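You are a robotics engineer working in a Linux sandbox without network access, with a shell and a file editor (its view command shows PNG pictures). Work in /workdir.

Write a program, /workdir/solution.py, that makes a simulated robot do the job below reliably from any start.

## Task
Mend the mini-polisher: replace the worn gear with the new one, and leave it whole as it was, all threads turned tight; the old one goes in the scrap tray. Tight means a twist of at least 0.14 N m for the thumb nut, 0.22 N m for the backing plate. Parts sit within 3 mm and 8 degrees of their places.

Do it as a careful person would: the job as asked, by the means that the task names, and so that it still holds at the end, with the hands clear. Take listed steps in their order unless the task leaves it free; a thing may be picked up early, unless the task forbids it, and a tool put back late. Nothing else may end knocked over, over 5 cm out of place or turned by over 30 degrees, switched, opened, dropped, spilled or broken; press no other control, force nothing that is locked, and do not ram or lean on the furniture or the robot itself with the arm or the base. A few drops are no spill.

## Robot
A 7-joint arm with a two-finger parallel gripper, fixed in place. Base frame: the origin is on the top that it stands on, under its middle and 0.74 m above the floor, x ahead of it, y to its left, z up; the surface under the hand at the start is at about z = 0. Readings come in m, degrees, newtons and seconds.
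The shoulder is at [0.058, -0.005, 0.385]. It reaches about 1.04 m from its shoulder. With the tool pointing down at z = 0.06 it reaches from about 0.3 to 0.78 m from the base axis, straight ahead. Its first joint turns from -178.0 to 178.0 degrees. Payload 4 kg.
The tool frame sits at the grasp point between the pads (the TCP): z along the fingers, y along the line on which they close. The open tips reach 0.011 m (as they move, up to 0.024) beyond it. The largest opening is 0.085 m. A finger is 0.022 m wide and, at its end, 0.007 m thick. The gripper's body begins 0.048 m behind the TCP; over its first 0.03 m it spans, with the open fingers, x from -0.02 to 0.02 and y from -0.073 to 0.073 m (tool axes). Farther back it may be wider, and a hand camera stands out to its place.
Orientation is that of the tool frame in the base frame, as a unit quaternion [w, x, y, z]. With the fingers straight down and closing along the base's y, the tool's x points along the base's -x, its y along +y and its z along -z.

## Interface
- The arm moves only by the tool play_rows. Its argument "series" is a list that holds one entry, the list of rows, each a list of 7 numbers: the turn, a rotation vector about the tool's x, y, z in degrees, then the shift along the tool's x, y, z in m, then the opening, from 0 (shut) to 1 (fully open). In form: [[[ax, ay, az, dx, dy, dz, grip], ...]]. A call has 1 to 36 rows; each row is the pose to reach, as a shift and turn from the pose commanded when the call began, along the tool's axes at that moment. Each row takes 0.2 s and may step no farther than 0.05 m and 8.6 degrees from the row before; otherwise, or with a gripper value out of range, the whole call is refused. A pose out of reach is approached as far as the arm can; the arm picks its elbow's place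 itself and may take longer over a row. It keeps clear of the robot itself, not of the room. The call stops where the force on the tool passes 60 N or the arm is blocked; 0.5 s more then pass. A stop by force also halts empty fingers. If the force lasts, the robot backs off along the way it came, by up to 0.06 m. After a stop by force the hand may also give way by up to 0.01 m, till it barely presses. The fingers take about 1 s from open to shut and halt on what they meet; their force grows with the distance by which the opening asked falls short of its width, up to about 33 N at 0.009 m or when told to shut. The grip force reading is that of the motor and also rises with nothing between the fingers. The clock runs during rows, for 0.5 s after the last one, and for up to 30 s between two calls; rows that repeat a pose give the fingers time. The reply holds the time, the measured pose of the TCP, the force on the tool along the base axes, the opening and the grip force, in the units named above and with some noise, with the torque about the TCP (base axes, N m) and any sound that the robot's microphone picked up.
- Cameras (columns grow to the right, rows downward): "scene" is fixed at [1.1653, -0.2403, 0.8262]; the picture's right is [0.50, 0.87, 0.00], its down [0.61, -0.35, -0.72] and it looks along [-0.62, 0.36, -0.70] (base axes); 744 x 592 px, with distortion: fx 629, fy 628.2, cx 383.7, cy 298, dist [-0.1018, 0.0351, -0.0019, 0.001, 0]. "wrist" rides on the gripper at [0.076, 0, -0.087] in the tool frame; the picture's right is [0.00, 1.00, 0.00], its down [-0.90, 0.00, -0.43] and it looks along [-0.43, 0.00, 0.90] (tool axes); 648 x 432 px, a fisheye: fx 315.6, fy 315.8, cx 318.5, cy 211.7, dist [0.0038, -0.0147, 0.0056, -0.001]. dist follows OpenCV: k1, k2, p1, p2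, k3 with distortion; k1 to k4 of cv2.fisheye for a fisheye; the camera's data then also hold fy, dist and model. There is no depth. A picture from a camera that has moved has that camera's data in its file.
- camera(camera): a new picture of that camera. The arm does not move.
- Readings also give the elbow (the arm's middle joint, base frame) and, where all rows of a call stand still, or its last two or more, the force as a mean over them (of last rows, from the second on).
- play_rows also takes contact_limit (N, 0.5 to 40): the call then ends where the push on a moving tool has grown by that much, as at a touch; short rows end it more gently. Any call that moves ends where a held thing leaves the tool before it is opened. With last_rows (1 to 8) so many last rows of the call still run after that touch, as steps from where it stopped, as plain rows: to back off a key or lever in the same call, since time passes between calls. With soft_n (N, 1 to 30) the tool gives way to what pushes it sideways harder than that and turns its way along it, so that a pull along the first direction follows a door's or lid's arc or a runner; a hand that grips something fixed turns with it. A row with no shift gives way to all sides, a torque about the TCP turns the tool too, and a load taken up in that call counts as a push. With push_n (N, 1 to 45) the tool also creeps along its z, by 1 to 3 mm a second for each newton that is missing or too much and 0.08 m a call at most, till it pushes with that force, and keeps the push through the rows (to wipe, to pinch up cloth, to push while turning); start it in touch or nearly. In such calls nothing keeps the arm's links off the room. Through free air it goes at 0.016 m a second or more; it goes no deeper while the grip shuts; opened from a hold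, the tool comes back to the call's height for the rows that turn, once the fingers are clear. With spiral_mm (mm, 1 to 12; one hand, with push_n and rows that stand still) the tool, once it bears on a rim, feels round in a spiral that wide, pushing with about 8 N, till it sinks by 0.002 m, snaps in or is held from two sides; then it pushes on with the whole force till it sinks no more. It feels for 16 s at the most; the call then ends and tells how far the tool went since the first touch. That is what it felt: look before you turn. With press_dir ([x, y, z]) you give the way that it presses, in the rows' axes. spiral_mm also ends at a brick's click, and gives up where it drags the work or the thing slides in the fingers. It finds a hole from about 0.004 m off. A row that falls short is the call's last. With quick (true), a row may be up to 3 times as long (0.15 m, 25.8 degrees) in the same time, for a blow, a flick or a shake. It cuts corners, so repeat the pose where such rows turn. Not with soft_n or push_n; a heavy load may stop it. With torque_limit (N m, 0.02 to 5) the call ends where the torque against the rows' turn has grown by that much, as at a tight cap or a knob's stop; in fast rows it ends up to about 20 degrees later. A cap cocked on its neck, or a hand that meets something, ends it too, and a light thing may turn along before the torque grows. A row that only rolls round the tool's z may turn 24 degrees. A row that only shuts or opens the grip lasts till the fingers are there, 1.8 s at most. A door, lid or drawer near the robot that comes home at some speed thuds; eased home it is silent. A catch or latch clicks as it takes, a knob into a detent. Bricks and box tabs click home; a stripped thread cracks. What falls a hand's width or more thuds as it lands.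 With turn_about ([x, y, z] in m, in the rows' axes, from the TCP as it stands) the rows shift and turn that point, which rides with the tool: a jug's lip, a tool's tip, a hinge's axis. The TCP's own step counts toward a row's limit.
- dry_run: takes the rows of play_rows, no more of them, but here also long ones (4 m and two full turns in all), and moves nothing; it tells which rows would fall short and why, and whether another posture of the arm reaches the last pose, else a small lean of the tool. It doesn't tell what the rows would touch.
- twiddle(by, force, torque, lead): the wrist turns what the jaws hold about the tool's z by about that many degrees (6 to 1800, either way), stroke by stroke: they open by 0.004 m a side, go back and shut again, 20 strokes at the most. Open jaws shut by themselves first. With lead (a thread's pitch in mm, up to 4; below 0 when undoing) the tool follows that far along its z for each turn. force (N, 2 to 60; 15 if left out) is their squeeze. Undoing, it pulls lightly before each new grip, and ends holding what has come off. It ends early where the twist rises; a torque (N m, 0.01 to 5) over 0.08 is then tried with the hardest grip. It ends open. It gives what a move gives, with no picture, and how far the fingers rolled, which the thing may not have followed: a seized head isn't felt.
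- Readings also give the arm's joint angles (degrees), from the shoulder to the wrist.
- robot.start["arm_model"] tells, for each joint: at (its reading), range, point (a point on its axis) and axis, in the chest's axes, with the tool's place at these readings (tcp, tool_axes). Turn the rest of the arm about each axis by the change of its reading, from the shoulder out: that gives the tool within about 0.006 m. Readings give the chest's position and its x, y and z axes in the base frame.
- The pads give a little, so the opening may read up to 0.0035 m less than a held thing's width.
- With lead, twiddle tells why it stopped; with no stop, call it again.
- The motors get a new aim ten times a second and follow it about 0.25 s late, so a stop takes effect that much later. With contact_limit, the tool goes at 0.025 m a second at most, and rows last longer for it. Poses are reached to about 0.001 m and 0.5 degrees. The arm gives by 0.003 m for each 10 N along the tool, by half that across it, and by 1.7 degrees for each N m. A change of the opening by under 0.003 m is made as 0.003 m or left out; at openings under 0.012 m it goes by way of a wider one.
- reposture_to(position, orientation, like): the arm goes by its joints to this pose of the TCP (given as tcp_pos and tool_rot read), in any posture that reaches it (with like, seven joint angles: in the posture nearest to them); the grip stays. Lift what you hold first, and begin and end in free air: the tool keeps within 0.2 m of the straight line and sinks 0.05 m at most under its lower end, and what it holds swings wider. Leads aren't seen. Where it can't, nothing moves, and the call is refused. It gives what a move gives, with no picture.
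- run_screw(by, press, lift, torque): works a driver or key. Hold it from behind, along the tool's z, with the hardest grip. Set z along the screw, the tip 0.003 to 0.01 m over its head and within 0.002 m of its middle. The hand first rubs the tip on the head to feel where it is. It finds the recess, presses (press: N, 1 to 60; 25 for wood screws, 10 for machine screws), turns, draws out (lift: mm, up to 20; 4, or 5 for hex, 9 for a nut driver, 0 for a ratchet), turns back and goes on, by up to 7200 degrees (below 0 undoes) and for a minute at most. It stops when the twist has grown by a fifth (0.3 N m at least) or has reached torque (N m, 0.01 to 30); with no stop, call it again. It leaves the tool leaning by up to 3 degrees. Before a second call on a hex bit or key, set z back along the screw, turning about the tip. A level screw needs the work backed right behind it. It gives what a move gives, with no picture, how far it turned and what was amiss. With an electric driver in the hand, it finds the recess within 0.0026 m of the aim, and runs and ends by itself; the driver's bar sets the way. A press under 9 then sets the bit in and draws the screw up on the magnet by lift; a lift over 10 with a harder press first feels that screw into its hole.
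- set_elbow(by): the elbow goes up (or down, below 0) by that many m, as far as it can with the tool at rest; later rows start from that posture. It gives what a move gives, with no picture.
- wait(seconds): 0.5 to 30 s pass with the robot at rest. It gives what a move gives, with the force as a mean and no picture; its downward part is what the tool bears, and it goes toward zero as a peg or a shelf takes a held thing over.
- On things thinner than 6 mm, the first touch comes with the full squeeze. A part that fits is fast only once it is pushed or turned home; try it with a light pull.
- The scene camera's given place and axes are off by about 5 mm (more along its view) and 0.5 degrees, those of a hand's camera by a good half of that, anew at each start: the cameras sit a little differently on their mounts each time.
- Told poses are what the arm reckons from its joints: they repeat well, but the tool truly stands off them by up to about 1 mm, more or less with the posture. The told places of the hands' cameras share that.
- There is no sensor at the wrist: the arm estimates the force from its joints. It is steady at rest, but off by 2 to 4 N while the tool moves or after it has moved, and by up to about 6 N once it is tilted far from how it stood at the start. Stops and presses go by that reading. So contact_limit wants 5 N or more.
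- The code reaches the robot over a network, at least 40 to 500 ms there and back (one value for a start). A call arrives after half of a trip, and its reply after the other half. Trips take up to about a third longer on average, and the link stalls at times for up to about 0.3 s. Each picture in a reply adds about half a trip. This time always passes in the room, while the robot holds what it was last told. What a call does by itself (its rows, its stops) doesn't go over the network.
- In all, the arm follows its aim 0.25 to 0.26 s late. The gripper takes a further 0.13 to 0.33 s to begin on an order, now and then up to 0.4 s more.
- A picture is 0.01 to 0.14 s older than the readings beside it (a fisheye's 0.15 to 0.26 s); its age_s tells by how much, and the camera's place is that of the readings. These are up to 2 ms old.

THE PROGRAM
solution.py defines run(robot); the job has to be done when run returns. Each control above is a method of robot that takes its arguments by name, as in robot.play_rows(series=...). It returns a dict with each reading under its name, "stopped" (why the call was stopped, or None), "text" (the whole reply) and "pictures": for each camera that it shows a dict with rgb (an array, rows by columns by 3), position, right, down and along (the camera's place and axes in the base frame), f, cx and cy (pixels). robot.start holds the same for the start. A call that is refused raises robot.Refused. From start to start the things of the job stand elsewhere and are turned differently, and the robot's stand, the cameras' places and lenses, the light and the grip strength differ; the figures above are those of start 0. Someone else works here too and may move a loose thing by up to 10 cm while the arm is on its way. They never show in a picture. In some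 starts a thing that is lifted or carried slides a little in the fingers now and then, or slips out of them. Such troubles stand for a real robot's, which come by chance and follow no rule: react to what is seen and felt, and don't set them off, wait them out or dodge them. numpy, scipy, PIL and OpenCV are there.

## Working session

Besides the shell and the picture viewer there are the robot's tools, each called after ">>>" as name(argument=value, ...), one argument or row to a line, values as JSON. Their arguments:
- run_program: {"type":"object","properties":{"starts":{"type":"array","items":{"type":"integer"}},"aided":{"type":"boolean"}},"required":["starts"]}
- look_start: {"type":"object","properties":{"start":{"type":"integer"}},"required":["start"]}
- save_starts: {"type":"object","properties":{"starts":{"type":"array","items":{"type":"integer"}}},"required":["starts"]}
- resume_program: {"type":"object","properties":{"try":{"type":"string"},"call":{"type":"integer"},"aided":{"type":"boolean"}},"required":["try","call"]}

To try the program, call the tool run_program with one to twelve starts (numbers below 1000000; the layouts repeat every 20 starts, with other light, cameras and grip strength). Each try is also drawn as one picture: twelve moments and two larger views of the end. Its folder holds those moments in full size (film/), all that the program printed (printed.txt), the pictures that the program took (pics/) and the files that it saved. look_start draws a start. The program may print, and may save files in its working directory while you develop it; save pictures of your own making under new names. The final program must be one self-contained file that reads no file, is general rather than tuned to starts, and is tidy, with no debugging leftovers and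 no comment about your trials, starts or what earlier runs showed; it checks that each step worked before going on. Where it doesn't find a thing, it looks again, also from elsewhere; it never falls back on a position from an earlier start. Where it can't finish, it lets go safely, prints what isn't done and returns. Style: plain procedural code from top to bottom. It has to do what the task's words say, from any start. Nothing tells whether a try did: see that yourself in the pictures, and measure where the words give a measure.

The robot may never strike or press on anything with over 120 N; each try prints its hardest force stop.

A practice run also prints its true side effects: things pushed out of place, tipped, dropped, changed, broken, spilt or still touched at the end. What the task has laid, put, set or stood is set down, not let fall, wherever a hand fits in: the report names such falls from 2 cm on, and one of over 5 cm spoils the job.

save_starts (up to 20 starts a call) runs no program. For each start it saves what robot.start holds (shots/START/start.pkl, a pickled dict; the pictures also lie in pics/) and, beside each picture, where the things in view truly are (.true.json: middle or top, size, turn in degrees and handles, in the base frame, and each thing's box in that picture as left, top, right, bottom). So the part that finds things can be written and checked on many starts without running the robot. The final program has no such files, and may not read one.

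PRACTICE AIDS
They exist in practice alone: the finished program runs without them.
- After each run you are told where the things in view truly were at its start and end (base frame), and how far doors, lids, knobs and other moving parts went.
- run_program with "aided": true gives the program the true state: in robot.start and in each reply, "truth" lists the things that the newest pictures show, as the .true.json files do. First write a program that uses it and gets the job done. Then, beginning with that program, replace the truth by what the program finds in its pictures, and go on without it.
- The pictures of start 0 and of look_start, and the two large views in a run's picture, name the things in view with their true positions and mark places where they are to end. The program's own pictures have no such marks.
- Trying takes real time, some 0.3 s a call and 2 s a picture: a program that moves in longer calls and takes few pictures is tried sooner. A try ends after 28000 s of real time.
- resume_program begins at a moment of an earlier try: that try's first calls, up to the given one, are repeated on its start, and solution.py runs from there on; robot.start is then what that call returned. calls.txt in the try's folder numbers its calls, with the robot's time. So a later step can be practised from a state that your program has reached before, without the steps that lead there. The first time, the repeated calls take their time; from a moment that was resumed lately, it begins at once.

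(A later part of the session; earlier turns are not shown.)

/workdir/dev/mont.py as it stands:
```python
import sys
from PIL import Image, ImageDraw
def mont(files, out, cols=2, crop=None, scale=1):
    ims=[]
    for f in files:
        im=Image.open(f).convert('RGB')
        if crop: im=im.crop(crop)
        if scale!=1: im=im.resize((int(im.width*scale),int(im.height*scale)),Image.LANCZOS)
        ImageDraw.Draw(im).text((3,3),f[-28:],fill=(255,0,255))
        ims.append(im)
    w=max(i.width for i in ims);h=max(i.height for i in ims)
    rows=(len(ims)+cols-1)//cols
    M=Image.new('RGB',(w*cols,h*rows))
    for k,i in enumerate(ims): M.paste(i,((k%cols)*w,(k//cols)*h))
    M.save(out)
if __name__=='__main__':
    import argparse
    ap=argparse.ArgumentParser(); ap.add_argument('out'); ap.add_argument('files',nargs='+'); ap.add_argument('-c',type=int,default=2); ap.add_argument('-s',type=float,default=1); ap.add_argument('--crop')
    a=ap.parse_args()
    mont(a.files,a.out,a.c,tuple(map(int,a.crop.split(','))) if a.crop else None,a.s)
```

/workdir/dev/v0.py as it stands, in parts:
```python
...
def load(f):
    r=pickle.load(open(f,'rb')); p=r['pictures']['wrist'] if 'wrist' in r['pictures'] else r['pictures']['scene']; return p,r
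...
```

```bash
cd /workdir; cat runs/018_start0/log.txt | cut -c1-200
```

```text
[41.9, 48.4, 46.2, 109.1, -50.1, 45.0, -162.1]
move t 794.5 p [0.49, 0.0937, 0.1862] a 165.1 F [-0.2, 0.7, -1.6] T [-0.08, 0.07, -0.18] w 0.0328 gf 0.0 J7 -166.9 
[46.6, 43.4, 53.9, 106.8, -43.7, 53.2, -166.9]
roll t 798.0 p [0.4901, 0.0936, 0.1859] a 0.3 F [0.0, -0.8, -1.6] T [0.06, 0.23, 0.04] w 0.0328 gf 0.1 J7 -51.0 
[-19.4, 45.2, -50.2, 104.2, 43.8, 52.0, -51.0]
move t 799.9 p [0.411, -0.0198, 0.1803] a -0.0 F [1.8, 1.2, -1.1] T [0.0, 0.36, -0.1] w 0.0328 gf 0.0 J7 -42.3 
move t 801.4 p [0.4106, -0.0188, 0.0995] a -0.0 F [0.4, 0.8, 0.3] T [-0.2, 0.01, -0.05] w 0.0388 gf 0.1 J7 -54.8 
move t 802.8 p [0.4098, -0.0193, 0.0253] a -0.2 F [1.4, 0.5, -0.1] T [0.03, 0.15, -0.17] w 0.0388 gf 0.0 J7 -72.4 
jaws t 804.5 p [0.4098, -0.0192, 0.0245] a -0.1 F [1.16, 0.23, -0.24] T [0.09, 0.16, -0.22] w 0.0268 gf 32.5 J7 -73.0 
move t 806.7 p [0.4099, -0.0192, 0.1904] a -0.1 F [0.6, -0.6, -1.1] T [0.3, 0.18, -0.02] w 0.0268 gf 32.5 J7 -40.9 
move t 809.4 p [0.4895, 0.1409, 0.1797] a -0.1 F [0.2, 0.7, -0.1] T [-0.02, 0.12, -0.06] w 0.0268 gf 32.5 J7 -55.8 
move t 811.4 p [0.4899, 0.1413, 0.1591] a -0.1 F [-0.2, 0.3, -0.4] T [-0.08, 0.07, -0.16] w 0.0268 gf 32.8 J7 -57.1 
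   T grease seal [0.491, 0.141, 0.138] yaw 1.0 tilt 0 [0.134, 0.142]
enter t 814.4 p [0.4901, 0.1412, 0.1538] a -0.1 F [-0.7, 0.0, 0.5] T [0.06, -0.17, -0.04] w 0.0268 gf 32.9 J7 -57.4 stopped in row 5: the force on the tool changed by as much a
push t 816.0 p [0.4898, 0.1412, 0.1521] a -0.1 F [-0.45, 0.02, 4.09] T [0.1, -0.13, -0.01] w 0.0268 gf 32.7 J7 -57.7 
   T grease seal [0.491, 0.141, 0.132] yaw 1.0 tilt 0 [0.128, 0.136]
push t 818.2 p [0.4897, 0.1412, 0.1502] a -0.1 F [0.25, 0.16, 8.08] T [0.03, 0.09, -0.04] w 0.0268 gf 32.5 J7 -58.0 
   T grease seal [0.491, 0.141, 0.13] yaw 1.0 tilt 0 [0.126, 0.134]
push t 820.5 p [0.4891, 0.1412, 0.1471] a -0.1 F [1.47, -0.08, 9.64] T [0.08, 0.14, -0.12] w 0.0268 gf 32.9 J7 -58.4 
   T grease seal [0.49, 0.141, 0.127] yaw 1.0 tilt 0 [0.123, 0.131]
push t 822.7 p [0.4891, 0.1406, 0.1429] a -0.1 F [0.43, -0.75, 9.74] T [0.19, 0.07, -0.05] w 0.0268 gf 33.4 J7 -58.5 
   T grease seal [0.49, 0.14, 0.123] yaw 1.0 tilt 0 [0.119, 0.127]
push t 825.1 p [0.4888, 0.1407, 0.1388] a -0.1 F [0.64, -0.26, 9.31] T [0.06, 0.25, 0.01] w 0.0268 gf 33.5 J7 -58.8 
   T grease seal [0.49, 0.14, 0.118] yaw 1.0 tilt 0 [0.114, 0.122]
push t 827.4 p [0.4887, 0.1407, 0.1347] a -0.1 F [1.76, -0.13, 9.35] T [0.1, 0.13, -0.07] w 0.0268 gf 33.2 J7 -59.2 
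   T grease seal [0.49, 0.14, 0.114] yaw 1.0 tilt 0 [0.11, 0.118]
push t 829.6 p [0.4888, 0.1407, 0.131] a -0.0 F [0.51, -1.13, 9.79] T [0.16, 0.06, -0.05] w 0.0268 gf 32.7 J7 -59.3 
   T grease seal [0.49, 0.14, 0.111] yaw 1.0 tilt 0 [0.107, 0.115]
push t 832.0 p [0.4887, 0.1405, 0.1266] a -0.1 F [1.25, -1.06, 9.21] T [0.11, 0.04, -0.01] w 0.0268 gf 33.3 J7 -59.8 
   T grease seal [0.49, 0.14, 0.106] yaw 1.0 tilt 0 [0.102, 0.111]
push t 834.4 p [0.4888, 0.1408, 0.1234] a -0.1 F [0.39, -1.74, 9.41] T [0.24, 0.21, -0.13] w 0.0268 gf 33.1 J7 -59.9 
   T grease seal [0.49, 0.14, 0.103] yaw 1.0 tilt 0 [0.099, 0.107]
push t 836.6 p [0.4888, 0.1408, 0.1233] a -0.1 F [-1.26, -1.69, 17.9] T [0.15, 0.23, -0.11] w 0.0268 gf 32.1 J7 -59.9 
   T grease seal [0.49, 0.14, 0.103] yaw 1.0 tilt 0 [0.099, 0.107]
move t 838.4 p [0.4889, 0.1408, 0.1233] a -0.1 F [0.8, -1.5, 0.5] T [0.32, 0.18, -0.12] w 0.0268 gf 32.8 J7 -59.5 
jaws t 839.8 p [0.4896, 0.1415, 0.1233] a -0.1 F [0.34, -0.86, 0.41] T [0.07, 0.17, -0.09] w 0.0369 gf 0.1 J7 -59.4 
move t 841.1 p [0.4898, 0.1412, 0.1703] a -0.1 F [0.8, 0.3, -0.1] T [0.06, 0.37, -0.05] w 0.0369 gf 0.0 J7 -56.3 
jaws t 843.0 p [0.4899, 0.1415, 0.1702] a -0.1 F [0.75, 0.53, -0.16] T [-0.03, 0.37, -0.06] w 0.014 gf 0.0 J7 -56.2 
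touch t 847.0 p [0.4892, 0.1416, 0.1317] a -0.1 F [0.3, -1.0, 0.4] T [0.09, 0.13, -0.04] w 0.014 gf 0.1 J7 -58.7 stopped in row 15: the force on the tool changed by as much 
press t 848.5 p [0.4896, 0.1414, 0.1317] a -0.0 F [-0.36, -0.5, 7.94] T [0.06, 0.17, -0.04] w 0.014 gf 0.1 J7 -58.8 
   T grease seal [0.49, 0.14, 0.103] yaw 1.0 tilt 0 [0.099, 0.107]
press t 850.8 p [0.4897, 0.1415, 0.1313] a 0.0 F [-0.31, 0.09, 14.3] T [0.1, 0.27, -0.08] w 0.014 gf 0.3 J7 -58.9 
   T grease seal [0.49, 0.14, 0.103] yaw 0.0 tilt 0 [0.099, 0.107]
press t 853.1 p [0.4896, 0.1415, 0.1312] a 0.0 F [-0.56, -0.56, 22.04] T [0.12, 0.29, -0.09] w 0.014 gf 0.6 J7 -59.1 
   T grease seal [0.49, 0.14, 0.103] yaw 0.0 tilt 0 [0.099, 0.107]
press t 855.4 p [0.4895, 0.1415, 0.1312] a 0.0 F [-0.8, -0.79, 29.43] T [0.05, 0.39, -0.12] w 0.014 gf 0.6 J7 -59.3 
   T grease seal [0.49, 0.14, 0.103] yaw 0.0 tilt 0 [0.099, 0.107]
press t 857.6 p [0.4894, 0.1413, 0.1312] a 0.0 F [-0.25, -0.14, 36.73] T [0.06, 0.4, -0.11] w 0.0144 gf 0.9 J7 -59.5 
   T grease seal [0.49, 0.14, 0.103] yaw 0.0 tilt 0 [0.099, 0.107]
move t 859.7 p [0.49, 0.1409, 0.1802] a -0.1 F [-0.2, -0.5, -2.4] T [0.05, 0.2, 0.04] w 0.014 gf 0.1 J7 -55.0 
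move t 862.4 p [0.4707, -0.021, 0.1806] a -0.0 F [0.6, 0.5, -1.3] T [0.0, 0.15, 0.08] w 0.014 gf 0.0 J7 -37.3 
move t 863.9 p [0.4698, -0.0195, 0.0997] a 0.0 F [0.5, 0.6, 0.5] T [-0.08, 0.17, -0.09] w 0.044 gf 0.0 J7 -45.8 
move t 865.3 p [0.4691, -0.0202, 0.0245] a 0.0 F [0.3, 0.0, -1.7] T [-0.08, 0.24, -0.23] w 0.044 gf 0.1 J7 -54.3 
jaws t 867.2 p [0.4701, -0.0207, 0.0252] a 0.0 F [0.51, -0.5, -1.75] T [0.03, 0.23, -0.23] w 0.032 gf 32.7 J7 -54.3 
move t 869.2 p [0.4696, -0.0202, 0.1908] a 0.0 F [-0.1, -0.7, -0.9] T [0.06, 0.14, -0.11] w 0.032 gf 32.8 J7 -36.6 
move t 871.2 p [0.4896, 0.1417, 0.1798] a -0.0 F [0.7, -1.5, -0.3] T [0.31, 0.16, -0.17] w 0.032 gf 33.0 J7 -54.9 
move t 872.4 p [0.4894, 0.1409, 0.1584] a 0.0 F [0.5, -0.2, -0.2] T [0.05, 0.17, -0.01] w 0.032 gf 32.9 J7 -56.2 
   T dust collar [0.489, 0.14, 0.139] yaw 0.0 tilt 0 [0.133, 0.145]
enter t 877.4 p [0.4898, 0.1411, 0.1324] a 0.0 F [-0.5, -1.4, -0.1] T [0.26, 0.0, 0.08] w 0.032 gf 32.7 J7 -57.8 stopped in row 16: the force on the tool changed by as much 
   T dust collar [0.49, 0.141, 0.113] yaw 0.0 tilt 0 [0.107, 0.119]
jaws t 879.8 p [0.4899, 0.1411, 0.1324] a 0.0 F [-0.18, -1.65, -0.38] T [0.25, 0.03, 0.08] w 0.042 gf 0.0 J7 -57.8 
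move t 881.1 p [0.489, 0.1412, 0.1798] a 0.0 F [0.0, -0.3, -2.1] T [0.13, 0.14, -0.21] w 0.042 gf 0.0 J7 -53.9 
move t 884.1 p [0.5415, -0.021, 0.18] a 0.0 F [-0.4, 1.7, -0.6] T [-0.21, 0.04, -0.11] w 0.042 gf 0.0 J7 -32.2 
move t 885.6 p [0.5406, -0.02, 0.0999] a 0.1 F [1.1, -0.3, 0.8] T [0.25, 0.32, -0.07] w 0.062 gf 0.0 J7 -37.5 
move t 887.1 p [0.541, -0.0203, 0.0343] a 0.0 F [0.0, -1.3, -0.3] T [0.16, 0.11, 0.08] w 0.062 gf 0.0 J7 -41.6 
jaws t 889.4 p [0.5409, -0.0206, 0.0347] a 0.0 F [-0.17, -1.36, 0.1] T [0.18, 0.09, 0.08] w 0.05 gf 32.8 J7 -41.7 
move t 891.9 p [0.5409, -0.0196, 0.1895] a 0.0 F [0.6, -0.9, -1.3] T [0.19, 0.21, -0.04] w 0.05 gf 32.2 J7 -32.0 
z0 0.03403850703701496
move t 898.0 p [0.49, 0.141, 0.1894] a 165.1 F [0.2, -1.3, -0.5] T [0.24, 0.2, 0.06] w 0.05 gf 32.0 J7 91.8 
move t 899.2 p [0.4893, 0.1408, 0.1674] a 165.2 F [0.1, 0.3, -1.2] T [-0.08, -0.06, 0.02] w 0.05 gf 32.3 J7 90.6 
   T backing plate [0.491, 0.14, 0.145] yaw 120.0 tilt 1 [0.133, 0.157]
enter t 903.5 p [0.4887, 0.1409, 0.1577] a 165.2 F [-0.7, 0.3, 0.6] T [-0.02, 0.11, 0.04] w 0.05 gf 32.5 J7 90.3 stopped in row 13: the force on the tool changed by as much 
   T backing plate [0.49, 0.14, 0.135] yaw 120.0 tilt 0 [0.123, 0.146]
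roll t 909.0 p [0.4895, 0.1398, 0.1564] a -135.2 F [0.6, -5.8, -1.3] T [0.54, 0.68, -0.12] w 0.05 gf 32.6 J7 -107.9 
   T backing plate [0.49, 0.14, 0.134] yaw -180.0 tilt 0 [0.122, 0.145]
jaws t 911.3 p [0.4899, 0.141, 0.1564] a -134.8 F [0.26, -2.46, -0.32] T [0.05, 0.23, -0.08] w 0.0584 gf 0.1 J7 -108.0 
roll t 917.0 p [0.4893, 0.1412, 0.1564] a 164.9 F [1.3, 0.2, -1.3] T [-0.06, 0.17, 0.06] w 0.0584 gf 0.1 J7 97.1 
jaws t 919.2 p [0.4892, 0.1407, 0.1567] a 164.9 F [1.14, -0.56, -0.92] T [-0.04, 0.26, 0.09] w 0.0496 gf 32.7 J7 97.2 
roll t 924.3 p [0.4897, 0.14, 0.1553] a -135.1 F [1.1, -4.8, 0.0] T [0.37, 0.32, -0.05] w 0.0496 gf 32.4 J7 -106.1 
   T backing plate [0.49, 0.14, 0.132] yaw -120.0 tilt 0 [0.121, 0.144]
jaws t 927.4 p [0.4897, 0.14, 0.1553] a -135.6 F [0.91, 0.34, -0.41] T [-0.08, 0.18, -0.05] w 0.058 gf 0.0 J7 -106.6 
roll t 932.5 p [0.4891, 0.1415, 0.1549] a 165.3 F [0.8, -0.5, -0.4] T [0.07, 0.3, 0.05] w 0.058 gf 0.0 J7 99.1 
jaws t 934.7 p [0.4888, 0.1407, 0.1554] a 165.1 F [0.35, -1.19, -0.56] T [0.11, 0.36, 0.1] w 0.0496 gf 31.9 J7 99.0 
roll t 939.7 p [0.4895, 0.1399, 0.1538] a -135.3 F [1.3, -3.5, -0.2] T [0.11, 0.24, -0.09] w 0.0496 gf 30.5 J7 -108.1 
   T backing plate [0.49, 0.14, 0.131] yaw -61.0 tilt 0 [0.12, 0.143]
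jaws t 942.1 p [0.4891, 0.1412, 0.154] a -135.0 F [1.23, -1.56, -0.82] T [0.18, 0.3, -0.07] w 0.058 gf 0.0 J7 -107.9 
roll t 947.1 p [0.4901, 0.1406, 0.1538] a 165.4 F [0.2, -0.4, -0.5] T [0.2, 0.25, 0.1] w 0.058 gf 0.1 J7 96.6 
jaws t 949.2 p [0.4891, 0.1407, 0.1537] a 165.2 F [-0.6, -2.09, 0.2] T [0.31, 0.13, 0.03] w 0.05 gf 32.1 J7 96.4 
roll t 952.8 p [0.4897, 0.1405, 0.1528] a -14.9 F [1.4, 0.9, -0.2] T [-0.15, 0.12, -0.2] w 0.05 gf 32.0 J7 -25.5 stopped in row 10: the torque grew by the amount asked; the 
   T backing plate [0.49, 0.14, 0.13] yaw 120.0 tilt 0 [0.119, 0.142]
jaws t 955.1 p [0.4897, 0.1405, 0.1526] a -14.0 F [0.61, -0.14, -0.69] T [-0.04, 0.15, 0.05] w 0.0584 gf 0.0 J7 -24.7 
tw t 968.2 p [0.4897, 0.1404, 0.1519] a -18.6 F [0.61, 0.21, 0.07] T [0.1, 0.13, -0.06] w 0.0732 gf 0.0 J7 -28.6 the twist at the wrist rose to the torque asked for
    | fingers rolled: 0.0 / strokes: 2 / stopped: the twist at the wrist rose to the torque asked for
   T backing plate [0.49, 0.14, 0.13] yaw 114.0 tilt 0 [0.119, 0.142]
jaws t 971.4 p [0.4897, 0.1404, 0.152] a -18.6 F [0.53, 0.08, 0.66] T [-0.7, 0.41, -0.07] w 0.0496 gf 32.9 J7 -28.5 
roll t 972.6 p [0.4897, 0.1404, 0.1517] a -21.9 F [-0.1, -0.9, 0.1] T [0.69, -0.06, 0.8] w 0.05 gf 32.2 J7 -31.1 
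   T backing plate [0.49, 0.14, 0.13] yaw 111.0 tilt 0 [0.119, 0.142]
roll t 975.1 p [0.4892, 0.1407, 0.1516] a -27.5 F [0.5, 2.6, -1.1] T [-0.61, 0.65, 0.59] w 0.05 gf 32.7 J7 -35.0 
   T backing plate [0.49, 0.14, 0.13] yaw 108.0 tilt 0 [0.119, 0.142]
roll t 977.0 p [0.4906, 0.1398, 0.1517] a -32.0 F [0.7, -0.4, -0.8] T [0.27, 0.29, 0.67] w 0.0496 gf 32.2 J7 -38.2 
   T backing plate [0.49, 0.14, 0.13] yaw 108.0 tilt 0 [0.119, 0.142]
roll t 978.9 p [0.4903, 0.14, 0.152] a -37.0 F [0.1, -0.7, -0.8] T [-0.09, 0.24, 0.81] w 0.0492 gf 30.9 J7 -42.3 
   T backing plate [0.49, 0.14, 0.13] yaw 108.0 tilt 0 [0.119, 0.142]
roll t 980.8 p [0.4901, 0.1401, 0.1522] a -41.4 F [0.4, -0.6, -1.1] T [0.0, 0.28, 1.13] w 0.0492 gf 30.5 J7 -45.6 
   T backing plate [0.49, 0.14, 0.13] yaw 107.0 tilt 0 [0.119, 0.142]
roll t 982.7 p [0.4902, 0.1399, 0.1525] a -46.3 F [-0.7, -0.8, -1.5] T [-0.01, 0.01, 1.39] w 0.0496 gf 31.4 J7 -49.5 
   T backing plate [0.49, 0.14, 0.13] yaw 104.0 tilt 0 [0.119, 0.142]
jaws t 985.7 p [0.4901, 0.1399, 0.1521] a -48.7 F [0.14, 0.49, -1.13] T [0.07, 0.13, 0.1] w 0.06 gf 0.2 J7 -51.1 
move t 987.1 p [0.4893, 0.1407, 0.211] a -48.7 F [-0.2, -0.1, -1.9] T [-0.07, 0.06, 0.07] w 0.06 gf 0.3 J7 -53.1 
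roll t 988.7 p [0.4912, 0.1407, 0.2101] a 0.2 F [1.4, -0.8, -1.5] T [-0.02, 0.29, -0.05] w 0.06 gf 0.1 J7 -32.1 
[4.3, 34.6, -20.4, 101.1, 15.9, 46.8, -32.1]
move t 991.8 p [0.6195, -0.0204, 0.1995] a 0.1 F [-0.4, 0.4, 0.1] T [-0.1, 0.06, -0.1] w 0.06 gf 0.0 J7 -9.2 
move t 993.4 p [0.6198, -0.019, 0.0992] a -0.0 F [0.1, -0.2, -0.5] T [0.11, 0.11, -0.03] w 0.068 gf 0.1 J7 -12.0 
move t 994.7 p [0.6199, -0.0191, 0.0236] a -0.0 F [0.7, -0.2, 0.7] T [0.09, 0.11, 0.03] w 0.068 gf 0.0 J7 -13.0 
jaws t 996.6 p [0.6198, -0.0191, 0.0248] a 0.0 F [0.86, 0.04, 1.0] T [-0.07, 0.16, -0.05] w 0.0488 gf 1.7 J7 -13.0 
move t 998.7 p [0.6192, -0.0194, 0.191] a 0.1 F [0.8, -0.2, -1.1] T [0.17, 0.08, -0.08] w 0.0484 gf 1.0 J7 -10.2 
move t 1001.0 p [0.4897, 0.1415, 0.21] a 0.0 F [0.8, -1.0, -0.7] T [0.19, 0.05, -0.05] w 0.0484 gf 1.5 J7 -32.5 
move t 1002.4 p [0.49, 0.1411, 0.1723] a 0.1 F [0.7, -0.2, -0.6] T [0.21, 0.09, -0.05] w 0.0484 gf 1.0 J7 -33.7 
   T foam pad [0.49, 0.14, 0.159] yaw 0.0 tilt 0 [0.148, 0.17]
enter t 1006.4 p [0.4902, 0.141, 0.1654] a -0.0 F [0.7, 0.2, -0.4] T [-0.04, 0.17, 0.14] w 0.0484 gf 0.9 J7 -33.9 stopped in row 11: the force on the tool changed by as much 
   T foam pad [0.49, 0.141, 0.153] yaw 0.0 tilt 0 [0.142, 0.164]
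jaws t 1008.6 p [0.4903, 0.141, 0.1654] a -0.0 F [0.69, 0.23, -0.38] T [-0.01, 0.18, 0.14] w 0.0704 gf 0.1 J7 -33.9 
move t 1010.0 p [0.4892, 0.1404, 0.2204] a 0.0 F [0.5, -0.3, -1.4] T [0.14, 0.18, 0.0] w 0.0704 gf 0.2 J7 -31.5 
   T foam pad [0.49, 0.141, 0.153] yaw 0.0 tilt 0 [0.142, 0.164]
move t 1014.0 p [0.6312, -0.0998, 0.2206] a 0.1 F [0.5, -0.7, 0.8] T [-0.04, 0.08, 0.12] w 0.0704 gf 0.0 J7 -0.9 
move t 1016.5 p [0.6318, -0.0998, 0.1012] a 0.0 F [1.0, 0.0, -0.2] T [0.04, 0.26, 0.03] w 0.0344 gf 0.1 J7 -2.7 
move t 1018.0 p [0.6309, -0.0997, 0.0372] a 0.1 F [-0.5, -0.1, 0.1] T [0.1, 0.09, -0.08] w 0.0344 gf 0.0 J7 -3.3 
jaws t 1019.7 p [0.6311, -0.0997, 0.0372] a 0.1 F [-0.1, 0.02, 0.24] T [0.09, 0.13, -0.09] w 0.022 gf 32.4 J7 -3.3 
move t 1022.3 p [0.6312, -0.0992, 0.1895] a 0.1 F [0.1, 0.0, -1.7] T [0.11, 0.02, -0.04] w 0.022 gf 32.6 J7 -1.4 
move t 1023.6 p [0.6312, -0.1001, 0.2399] a 0.1 F [0.8, 0.1, -2.0] T [0.07, 0.15, -0.15] w 0.022 gf 32.8 J7 -0.1 
move t 1027.1 p [0.7804, 0.1993, 0.2012] a 14.7 F [1.0, -0.3, -2.1] T [0.17, 0.26, -0.02] w 0.022 gf 32.5 J7 -12.2 
move t 1030.2 p [0.856, 0.2094, 0.1504] a 15.2 F [1.1, 0.6, -3.0] T [0.12, 0.2, -0.05] w 0.022 gf 32.7 J7 -8.1 
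[9.7, 70.7, -17.8, 38.8, 21.5, 47.3, -8.1]
move t 1032.7 p [0.8568, 0.2114, 0.0725] a 15.2 F [0.8, 0.0, -1.5] T [0.19, 0.15, 0.06] w 0.022 gf 32.5 J7 -10.3 
[9.6, 77.2, -18.5, 39.1, 25.0, 40.7, -10.3]
move t 1037.6 p [0.8563, 0.2104, 0.0474] a 15.1 F [1.8, 0.5, 0.2] T [0.06, 0.42, 0.04] w 0.022 gf 32.4 J7 -10.1 stopped in row 16: the force on the tool changed by as much 
   T worn gear [0.867, 0.213, 0.024] yaw 15.0 tilt 23 [0.004, 0.044]
jaws t 1040.1 p [0.8556, 0.2099, 0.0475] a 15.2 F [1.31, 0.75, -0.26] T [0.01, 0.28, -0.05] w 0.0404 gf 0.1 J7 -10.2 
move t 1042.3 p [0.8556, 0.2099, 0.1467] a 15.0 F [0.9, 0.6, -1.5] T [0.24, 0.21, -0.04] w 0.0404 gf 0.1 J7 -8.6 
   T worn gear [0.867, 0.212, 0.015] yaw 16.0 tilt 0 [0.004, 0.026]
```

```bash
cd /workdir; ls shots/0 shots/0/pics; python3 dev/mont.py /tmp/m.png $(for i in $(seq 0 19); do ls shots/$i/pics/*wrist.png; done) -c 5 -s 0.6;  python3 dev/mont.py /tmp/m2.png $(for i in $(seq 0 19); do ls shots/$i/pics/*scene.png; done) -c 5 -s 0.53
```

```text
shots/0:
pics
start.pkl

shots/0/pics:
000_scene.json
000_scene.png
000_scene.true.json
000_wrist.json
000_wrist.png
000_wrist.true.json
```

View /tmp/m.png

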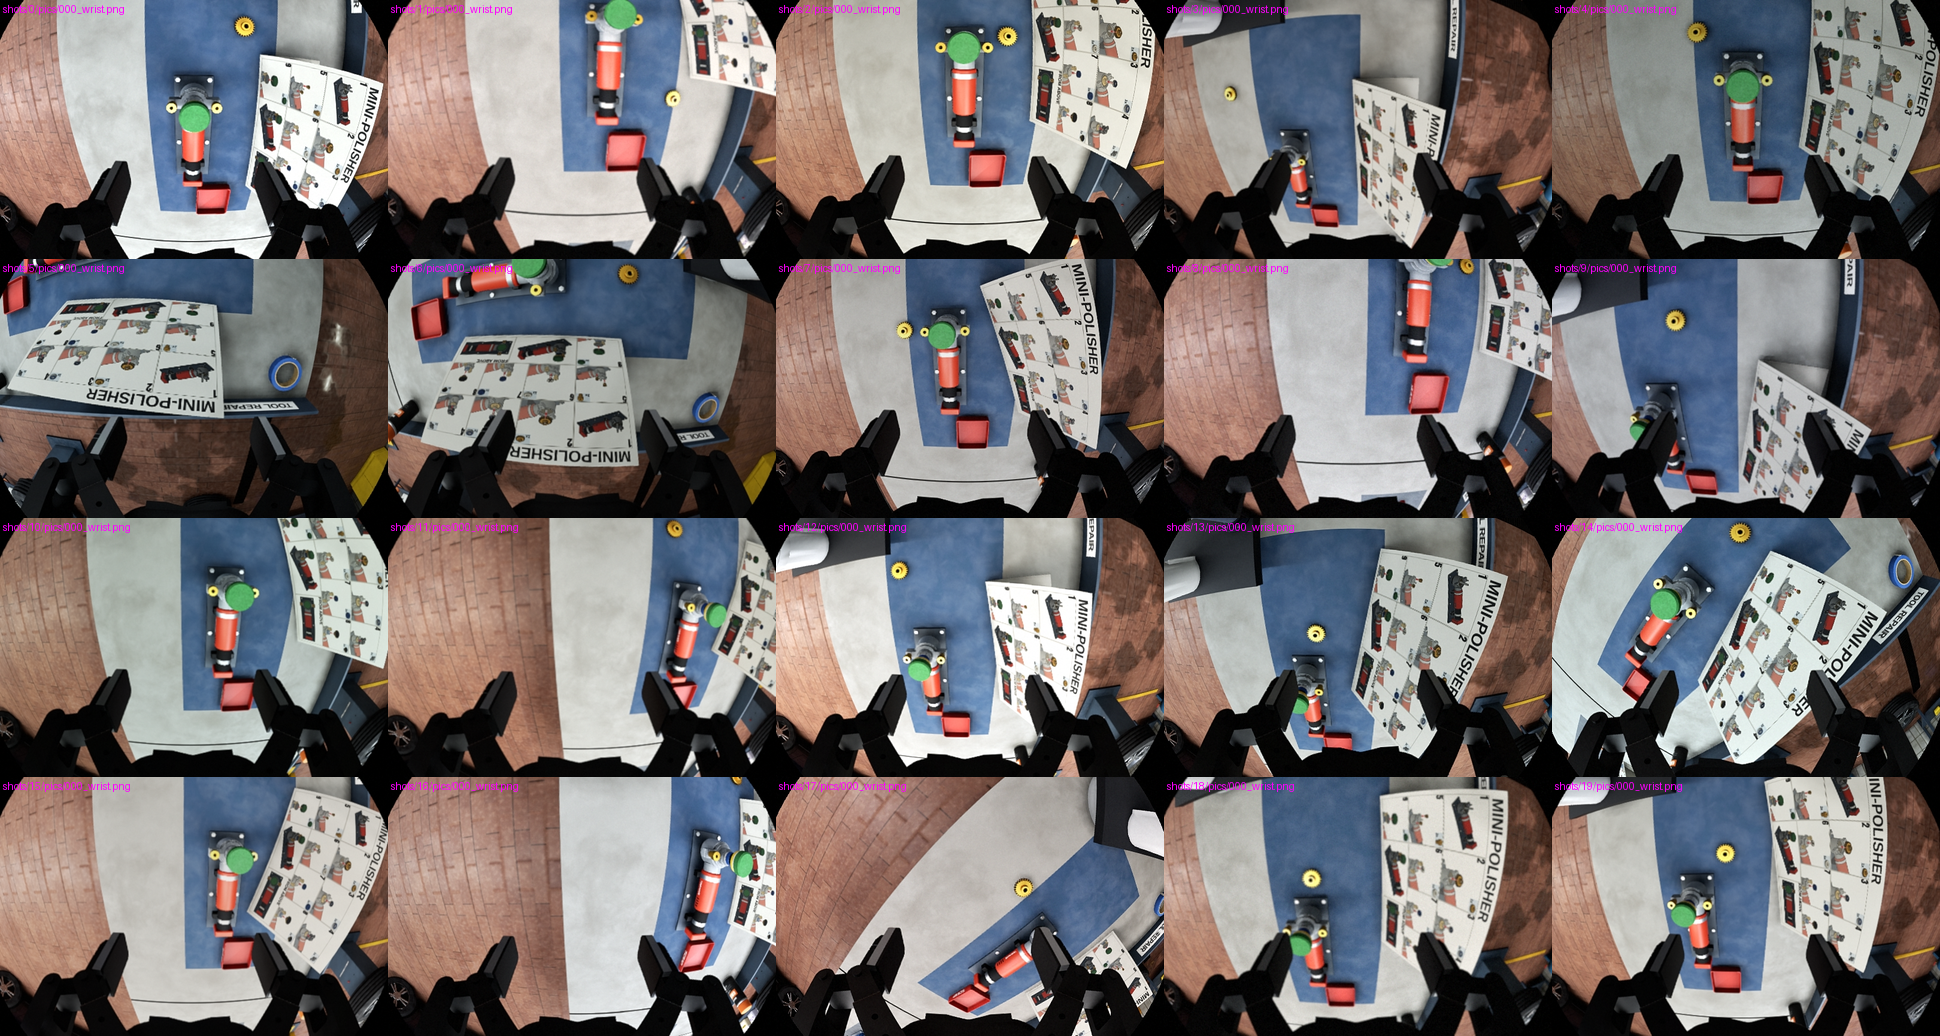

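View /tmp/m2.png

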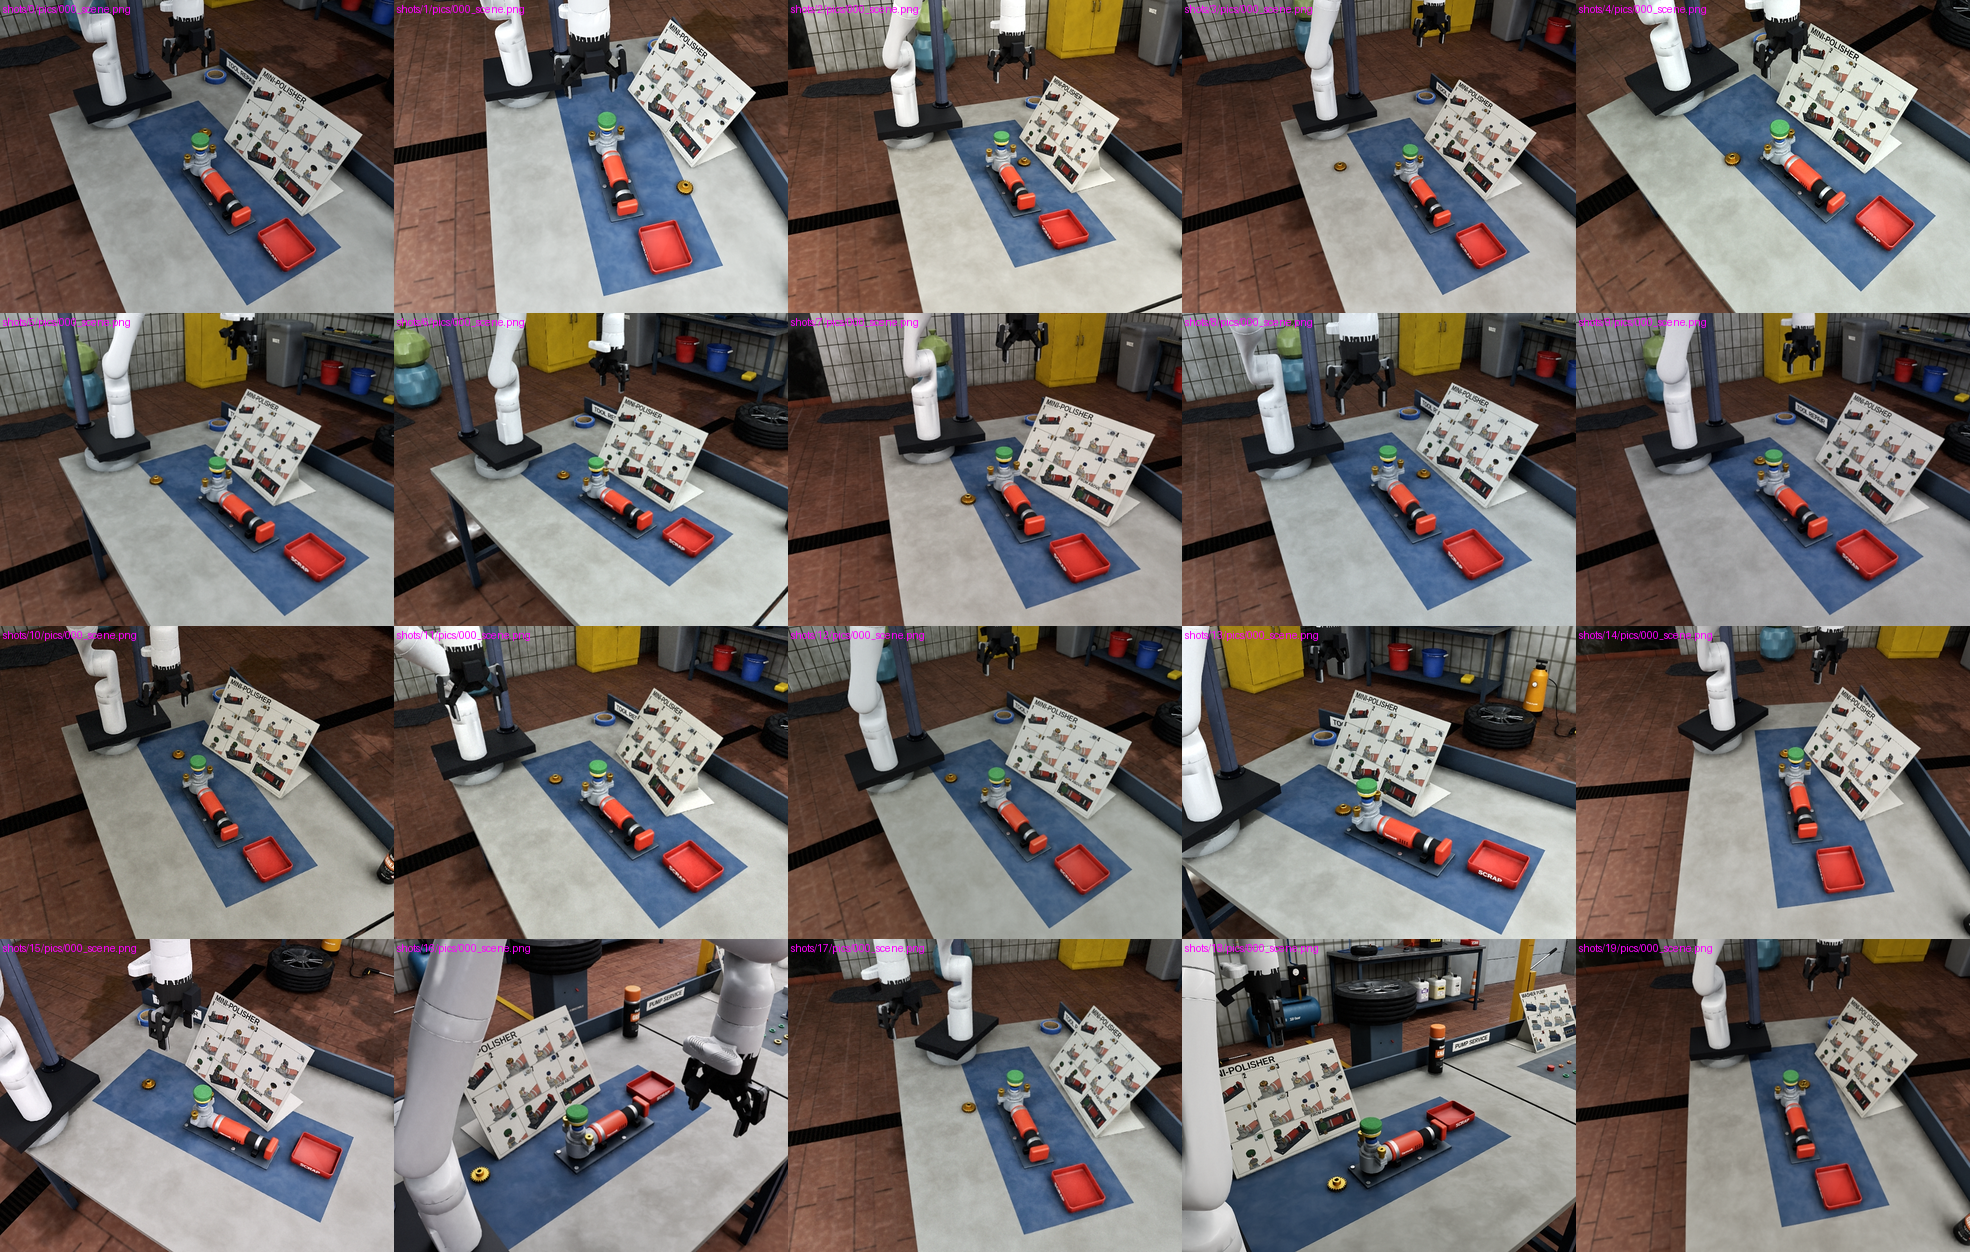

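```bash
cd /workdir; cat > dev/lay.py <<'EOF'
import json, pickle, numpy as np, math
def things(i):
    T={}
    for cam in ('scene','wrist'):
        d=json.load(open(f'shots/{i}/pics/000_{cam}.true.json'))
        d=d if isinstance(d,list) else d.get('things',d)
        for t in d: T.setdefault(t['name'],t)
    return T
if __name__=='__main__':
  for i in range(20):
    T=things(i); s=pickle.load(open(f'shots/{i}/start.pkl','rb'))
    c=np.array(T['foam pad']['centre'][:2]); h=T['foam pad']['yaw']; a=math.radians(h); R=np.array([[math.cos(a),math.sin(a)],[-math.sin(a),math.cos(a)]])
    f=lambda p:np.round(R@(np.array(p[:2])-c),3)
    L=T['leaflet']; g=T.get('new gear')
    tr=T['scrap tray']; trp=tr.get('top',tr.get('centre'))
    print(i,'c',c,'h',h,'J1',f([0.06,0]),'gear',f(g['centre']) if g else None,'r %.2f'%np.hypot(g['centre'][0]-.06,g['centre'][1]) if g else '','leaf',f(L['centre']),L['yaw']-h,L['size'],'tray',f(trp),'r %.2f'%np.hypot(trp[0]-.06,trp[1]), np.round(s['joint angles']), np.round(s['tcp_pos'],2))
EOF
python3 dev/lay.py
```

```text
0 c [0.49 0.14] h 0.0 J1 [-0.43 -0.14] gear [-0.177  0.121] r 0.36 leaf [0.096 0.269] 2.0 [0.42, 0.193, 0.265] tray [0.365 0.07 ] r 0.82 [-22.  25. -61.  93.  22.  76. 138.] [0.44 0.14 0.38]Traceback (most recent call last):
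  File "/workdir/dev/lay.py", line 14, in <module>
    L=T['leaflet']; g=T.get('new gear')
      ~^^^^^^^^^^^
KeyError: 'leaflet'
```

```bash
cd /workdir; sed -i "s/L=T\['leaflet'\]/L=T.get('leaflet',dict(centre=[9,9],yaw=0,size=0))/" dev/lay.py; python3 dev/lay.py; head -c 1500 truth_list.txt
```

```text
0 c [0.49 0.14] h 0.0 J1 [-0.43 -0.14] gear [-0.177  0.121] r 0.36 leaf [0.096 0.269] 2.0 [0.42, 0.193, 0.265] tray [0.365 0.07 ] r 0.82 [-22.  25. -61.  93.  22.  76. 138.] [0.44 0.14 0.38]
1 c [0.39 0.24] h 0.0 J1 [-0.33 -0.24] gear [0.194 0.201] r 0.68 leaf [8.61 8.76] 0.0 0 tray [0.365 0.07 ] r 0.76 [ -5.  32. -43.  73.  21.  83. 144.] [0.52 0.17 0.4 ]
2 c [0.39 0.29] h 0.0 J1 [-0.33 -0.29] gear [-0.029  0.106] r 0.50 leaf [-0.016  0.271] 4.0 [0.42, 0.193, 0.265] tray [0.365 0.07 ] r 0.78 [ 30.  26. -11.  74.   5.  80. 140.] [0.46 0.29 0.4 ]
3 c [0.49 0.19] h 0.0 J1 [-0.43 -0.19] gear [-0.181 -0.218] r 0.25 leaf [-0.003  0.295] 3.0 [0.42, 0.193, 0.265] tray [0.365 0.07 ] r 0.84 [ 60.  16.  -4.  81.   1.  83. 116.] [0.25 0.38 0.44]
4 c [0.49 0.09] h 0.0 J1 [-0.43 -0.09] gear [-0.101 -0.109] r 0.33 leaf [0.003 0.261] 0.0 [0.42, 0.193, 0.265] tray [0.365 0.07 ] r 0.81 [-20.  28. -50.  86.  21.  76. 149.] [0.49 0.09 0.38]
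5 c [ 0.19 -0.49] h -90.0 J1 [-0.49 -0.13] gear [-0.227 -0.114] r 0.26 leaf [-0.075  0.264] -6.0 [0.42, 0.193, 0.265] tray [0.365 0.07 ] r 0.88 [ -16.   24.   28.   79.  -11.   80. -136.] [ 0.45 -0.26  0.4 ]
6 c [ 0.14 -0.44] h -90.0 J1 [-0.44 -0.08] gear [-0.196 -0.002] r 0.26 leaf [0.029 0.247] -3.0 [0.42, 0.193, 0.265] tray [0.365 0.07 ] r 0.82 [ -56.   18.    3.   91.   -1.   72. -120.] [ 0.28 -0.36  0.38]
7 c [0.39 0.19] h 0.0 J1 [-0.33 -0.19] gear [ 0.008 -0.129] r 0.34 leaf [0.054 0.247] 20.0 [0.42, 0.193, 0.265] tray [0.365 0.07 ] r 0.74 [ 15.  15. -27.  82.   7.  84. 138.] [0.39 0.24 0.45]
8 c [0.34 0.29] h 0.0 J1 [-0.28 -0.29] gear [-0.027  0.157] r 0.51 leaf [8.66 8.71] 0.0 0 tray [0.365 0.07 ] r 0.74 [-13.  34. -55.  73.  27.  86. 142.] [0.53 0.14 0.41]
9 c [0.39 0.19] h 0.0 J1 [-0.33 -0.19] gear [-0.214  0.064] r 0.28 leaf [0.106 0.332] -7.0 [0.42, 0.193, 0.265] tray [0.365 0.07 ] r 0.74 [ 65.  20.  -6.  92.   2.  68. 109.] [0.21 0.41 0.36]
10 c [0.44 0.19] h 0.0 J1 [-0.38 -0.19] gear [-0.218  0.013] r 0.26 leaf [8.56 8.81] 0.0 0 tray [0.365 0.07 ] r 0.79 [-30.  25. -65.  88.  22.  82. 143.] [0.45 0.1  0.42]
11 c [0.44 0.29] h 0.0 J1 [-0.38 -0.29] gear [-0.2   -0.056] r 0.30 leaf [8.56 8.71] 0.0 0 tray [0.365 0.07 ] r 0.83 [118. -43.  76.  98.  41.  94. 136.] [ 0.42 -0.02  0.41]
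12 c [0.39 0.29] h 0.0 J1 [-0.33 -0.29] gear [-0.224 -0.076] r 0.24 leaf [0.005 0.294] 10.0 [0.42, 0.193, 0.265] tray [0.365 0.07 ] r 0.78 [ 65.  17.  -4.  81.   1.  82. 112.] [0.23 0.4  0.43]
13 c [0.39 0.29] h 0.0 J1 [-0.33 -0.29] gear [-0.119  0.033] r 0.39 leaf [-0.116  0.258] -10.0 [0.42, 0.193, 0.265] tray [0.365 0.07 ] r 0.78 [ 74.  19.  -4.  87.   1.  74. 102.] [0.16 0.43 0.38]
14 c [ 0.445 -0.035] h -45.0 J1 [-0.297 -0.247] gear [-0.189 -0.004] r 0.27 leaf [-0.035  0.227] 16.0 [0.42, 0.193, 0.265] tray [0.366 0.07 ] r 0.73 [-28.  26. -63.  93.  23.  76. 142.] [0.45 0.1  0.38]
15 c [0.49 0.29] h 0.0 J1 [-0.43 -0.29] gear [-0.262  0.048] r 0.38 leaf [8.51 8.71] 0.0 0 tray [0.365 0.07 ] r 0.87 [  1.  26. -38.  72.  16.  87. 143.] [0.49 0.19 0.44]
16 c [0.44 0.09] h 0.0 J1 [-0.38 -0.09] gear [-0.243  0.111] r 0.24 leaf [8.56 8.91] 0.0 0 tray [0.365 0.07 ] r 0.76 [ -17.   27.   25.   82.  -12.   73. -138.] [ 0.47 -0.26  0.36]
17 c [ 0.41  -0.212] h -45.0 J1 [-0.397 -0.098] gear [-0.053 -0.149] r 0.35 leaf [-0.44  12.588] 45.0 0 tray [0.366 0.07 ] r 0.78 [ -73.   20.    4.   88.   -1.   72. -102.] [ 0.17 -0.43  0.37]
18 c [0.49 0.24] h 0.0 J1 [-0.43 -0.24] gear [-0.105  0.01 ] r 0.41 leaf [-0.114  0.293] 3.0 [0.42, 0.193, 0.265] tray [0.365 0.07 ] r 0.85 [ 51.  19.  -5.  86.   2.  76. 124.] [0.31 0.36 0.4 ]
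19 c [0.39 0.24] h 0.0 J1 [-0.33 -0.24] gear [-0.106  0.084] r 0.39 leaf [-0.109  0.313] 9.0 [0.42, 0.193, 0.265] tray [0.365 0.07 ] r 0.76 [ 57.  16.  -4.  84.   1.  80. 119.] [0.27 0.37 0.42]
== 0 [0.4392, 0.1353, 0.3834] [0.0, -0.001, 1.0, 0.001] [-22.4, 25.0, -61.0, 92.7, 22.4, 75.6, 138.2] [ 1.1653 -0.2403  0.8262] [-0.0, -0.0, 0.3849]
    ('new gear', (0.313, 0.261, 0.011)) [0.051, 0.051, 0.022] 82.0 [0.0, 0.022] ['sb', 'wb']
    ('gear cover', (0.49, 0.14, 0.087)) [0.058, 0.113, 0.024] 0.0 [0.075, 0.099] ['sb', 'wb']
    ('grease seal', (0.49, 0.14, 0.103)) [0.027, 0.027, 0.008] 0.0 [0.099, 0.107] ['sb', 'w']
    ('dust collar', (0.49, 0.14, 0.113)) [0.032, 0.032, 0.012] 0.0 [0.107, 0.119] ['sb', 'w']
    ('foam pad', (0.49, 0.14, 0.154)) [0.056, 0.056, 0.022] 0.0 [0.143, 0.165] ['sb', 'wb']
    ('thumb nut', (0.49, 0.094, 0.096)) [0.022, 0.022, 0.026] 0.0 [0.083, 0.109] ['sb', 'wb']
    ('thumb nut', (0.49, 0.186, 0.096)) [0.022, 0.022, 0.026] 0.0 [0.083, 0.109] ['sb', 'wb']
    ('backing plate', (0.49, 0.14, 0.13)) [0.05, 0.05, 0.023] 0.0 [0.119, 0.142] ['sb', 'w']
    ('scrap tray', (0.855, 0.21, 0.004)) [0.124, 0.104] 0.0 None ['s', 'w']
    ('leaflet', (0.586, 0.409, 0.133)) [0.42, 0.193, 0.265] 2.0 [0.0, 0.265] ['sb', 'wb']
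== 1 [0.5227, 0.167, 0.4017] [0.0, 0.0, 1.0, 0.0] [-4.6, 31.6, -43.1, 72.9, 21.1, 83.3, 143.5] [1.0635 0.0583 0.8706] [-0.0, 0.0002, 0.3848]
    ('new gear', (0.584, 0.441, 0.011)) [0.051, 0.051, 0.022] -116.0 [0.0, 0.022] ['sb', 'wb']
    ('gear cover', (0.39, 0.24, 0.087)) [0.058, 0.113, 0.024] 0.0 [0.075, 0.099] ['sb', 'wb']
    ('grease seal', (0.39, 0.24, 0.103)) [0.027, 0.027, 0.008] 0.0 [0.099, 0.107] ['sb', 'w']
    ('dust co
```

```bash
cd /workdir; python3 - <<'EOF'
import pickle
s=pickle.load(open('shots/11/start.pkl','rb'))
print(s.keys())
for k,p in s['pictures'].items(): print(k,{a:(b if a!='rgb' else b.shape) for a,b in p.items()})
print(s['arm_model'])
r=pickle.load(open('runs/018_start0/t0.pkl','rb')); print(r.keys(), r['text']); print({a:(b if a!='rgb' else b.shape) for a,b in r['pictures']['wrist'].items()})
EOF
python3 dev/mont.py /tmp/m.png runs/018_start0/{s0,c0,p0,f0,t0,t2}.png runs/014_start0/b0.png runs/010_start0/{gear2,gear0}.png -c 3
```

```text
dict_keys(['stopped', 'text', 'clock', 'tcp_pos', 'tool_rot', 'force', 'wrist_torque', 'grip_width', 'grip_force', 'joint angles', 'elbow', 'chest position', 'chest axes', 'pictures', 'arm_model'])
scene {'position': array([ 1.1272, -0.1624,  0.7179]), 'right': array([0.5394, 0.842 , 0.    ]), 'down': array([ 0.506 , -0.3241, -0.7993]), 'along': array([-0.6731,  0.4312, -0.6009]), 'f': 610.2, 'cx': 383.7, 'cy': 298.0, 'fy': 609.3, 'dist': array([-0.1018,  0.0351, -0.0019,  0.001 ,  0.    ]), 'model': 'radial', 'age_s': 0.039, 'rgb': (592, 744, 3)}
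wrist {'position': array([ 0.3473, -0.0244,  0.5003]), 'right': array([0.0041, 1.    , 0.0061]), 'down': array([ 0.9031, -0.0064,  0.4293]), 'along': array([ 0.4293,  0.0037, -0.9032]), 'f': 315.6, 'cx': 318.5, 'cy': 211.7, 'fy': 315.8, 'dist': array([ 0.0038, -0.0147,  0.0056, -0.001 ]), 'model': 'fisheye', 'age_s': 0.2, 'rgb': (432, 648, 3)}
{'at': [117.54, -42.76, 75.78, 97.76, 40.99, 93.64, 136.48], 'range': [[-175.0, 175.0], [-126.0, 126.0], [-175.0, 175.0], [2.0, 145.0], [-175.0, 175.0], [-117.0, 117.0], [-175.0, 175.0]], 'point': [[0.06, 0.0, -0.1283], [0.0648, 0.0025, 0.0], [0.1365, -0.1212, 0.1545], [0.199, -0.2445, 0.3132], [0.347, -0.0987, 0.3312], [0.4238, -0.0262, 0.3382], [0.4235, -0.0252, 0.1707]], 'axis': [[0.0, 0.0, 1.0], [-0.8867, -0.4624, 0.0], [-0.3139, 0.602, -0.7342], [-0.5469, 0.5175, 0.6581], [-0.7266, -0.6838, -0.0662], [-0.6856, 0.728, 0.0047], [0.0013, -0.0052, 1.0]], 'slides': [False, False, False, False, False, False, False], 'tcp': [0.4233, -0.0244, 0.0287], 'tool_axes': [[-1.0, 0.0041, 0.0013], [0.0041, 1.0, 0.0052], [-0.0013, 0.0052, -1.0]]}
dict_keys(['stopped', 'text', 'taken', 'truth', 'pictures']) taken
{'position': array([0.8208, 0.2107, 0.3088]), 'right': array([ 2.541e-01, -9.671e-01, -8.000e-04]), 'down': array([-0.9627, -0.253 ,  0.0961]), 'along': array([-0.0932, -0.0238, -0.9953]), 'f': 315.6, 'cx': 318.5, 'cy': 211.7, 'fy': 315.8, 'dist': array([ 0.0038, -0.0147,  0.0056, -0.001 ]), 'model': 'fisheye', 'age_s': 0.177, 'rgb': (432, 648, 3)}
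```

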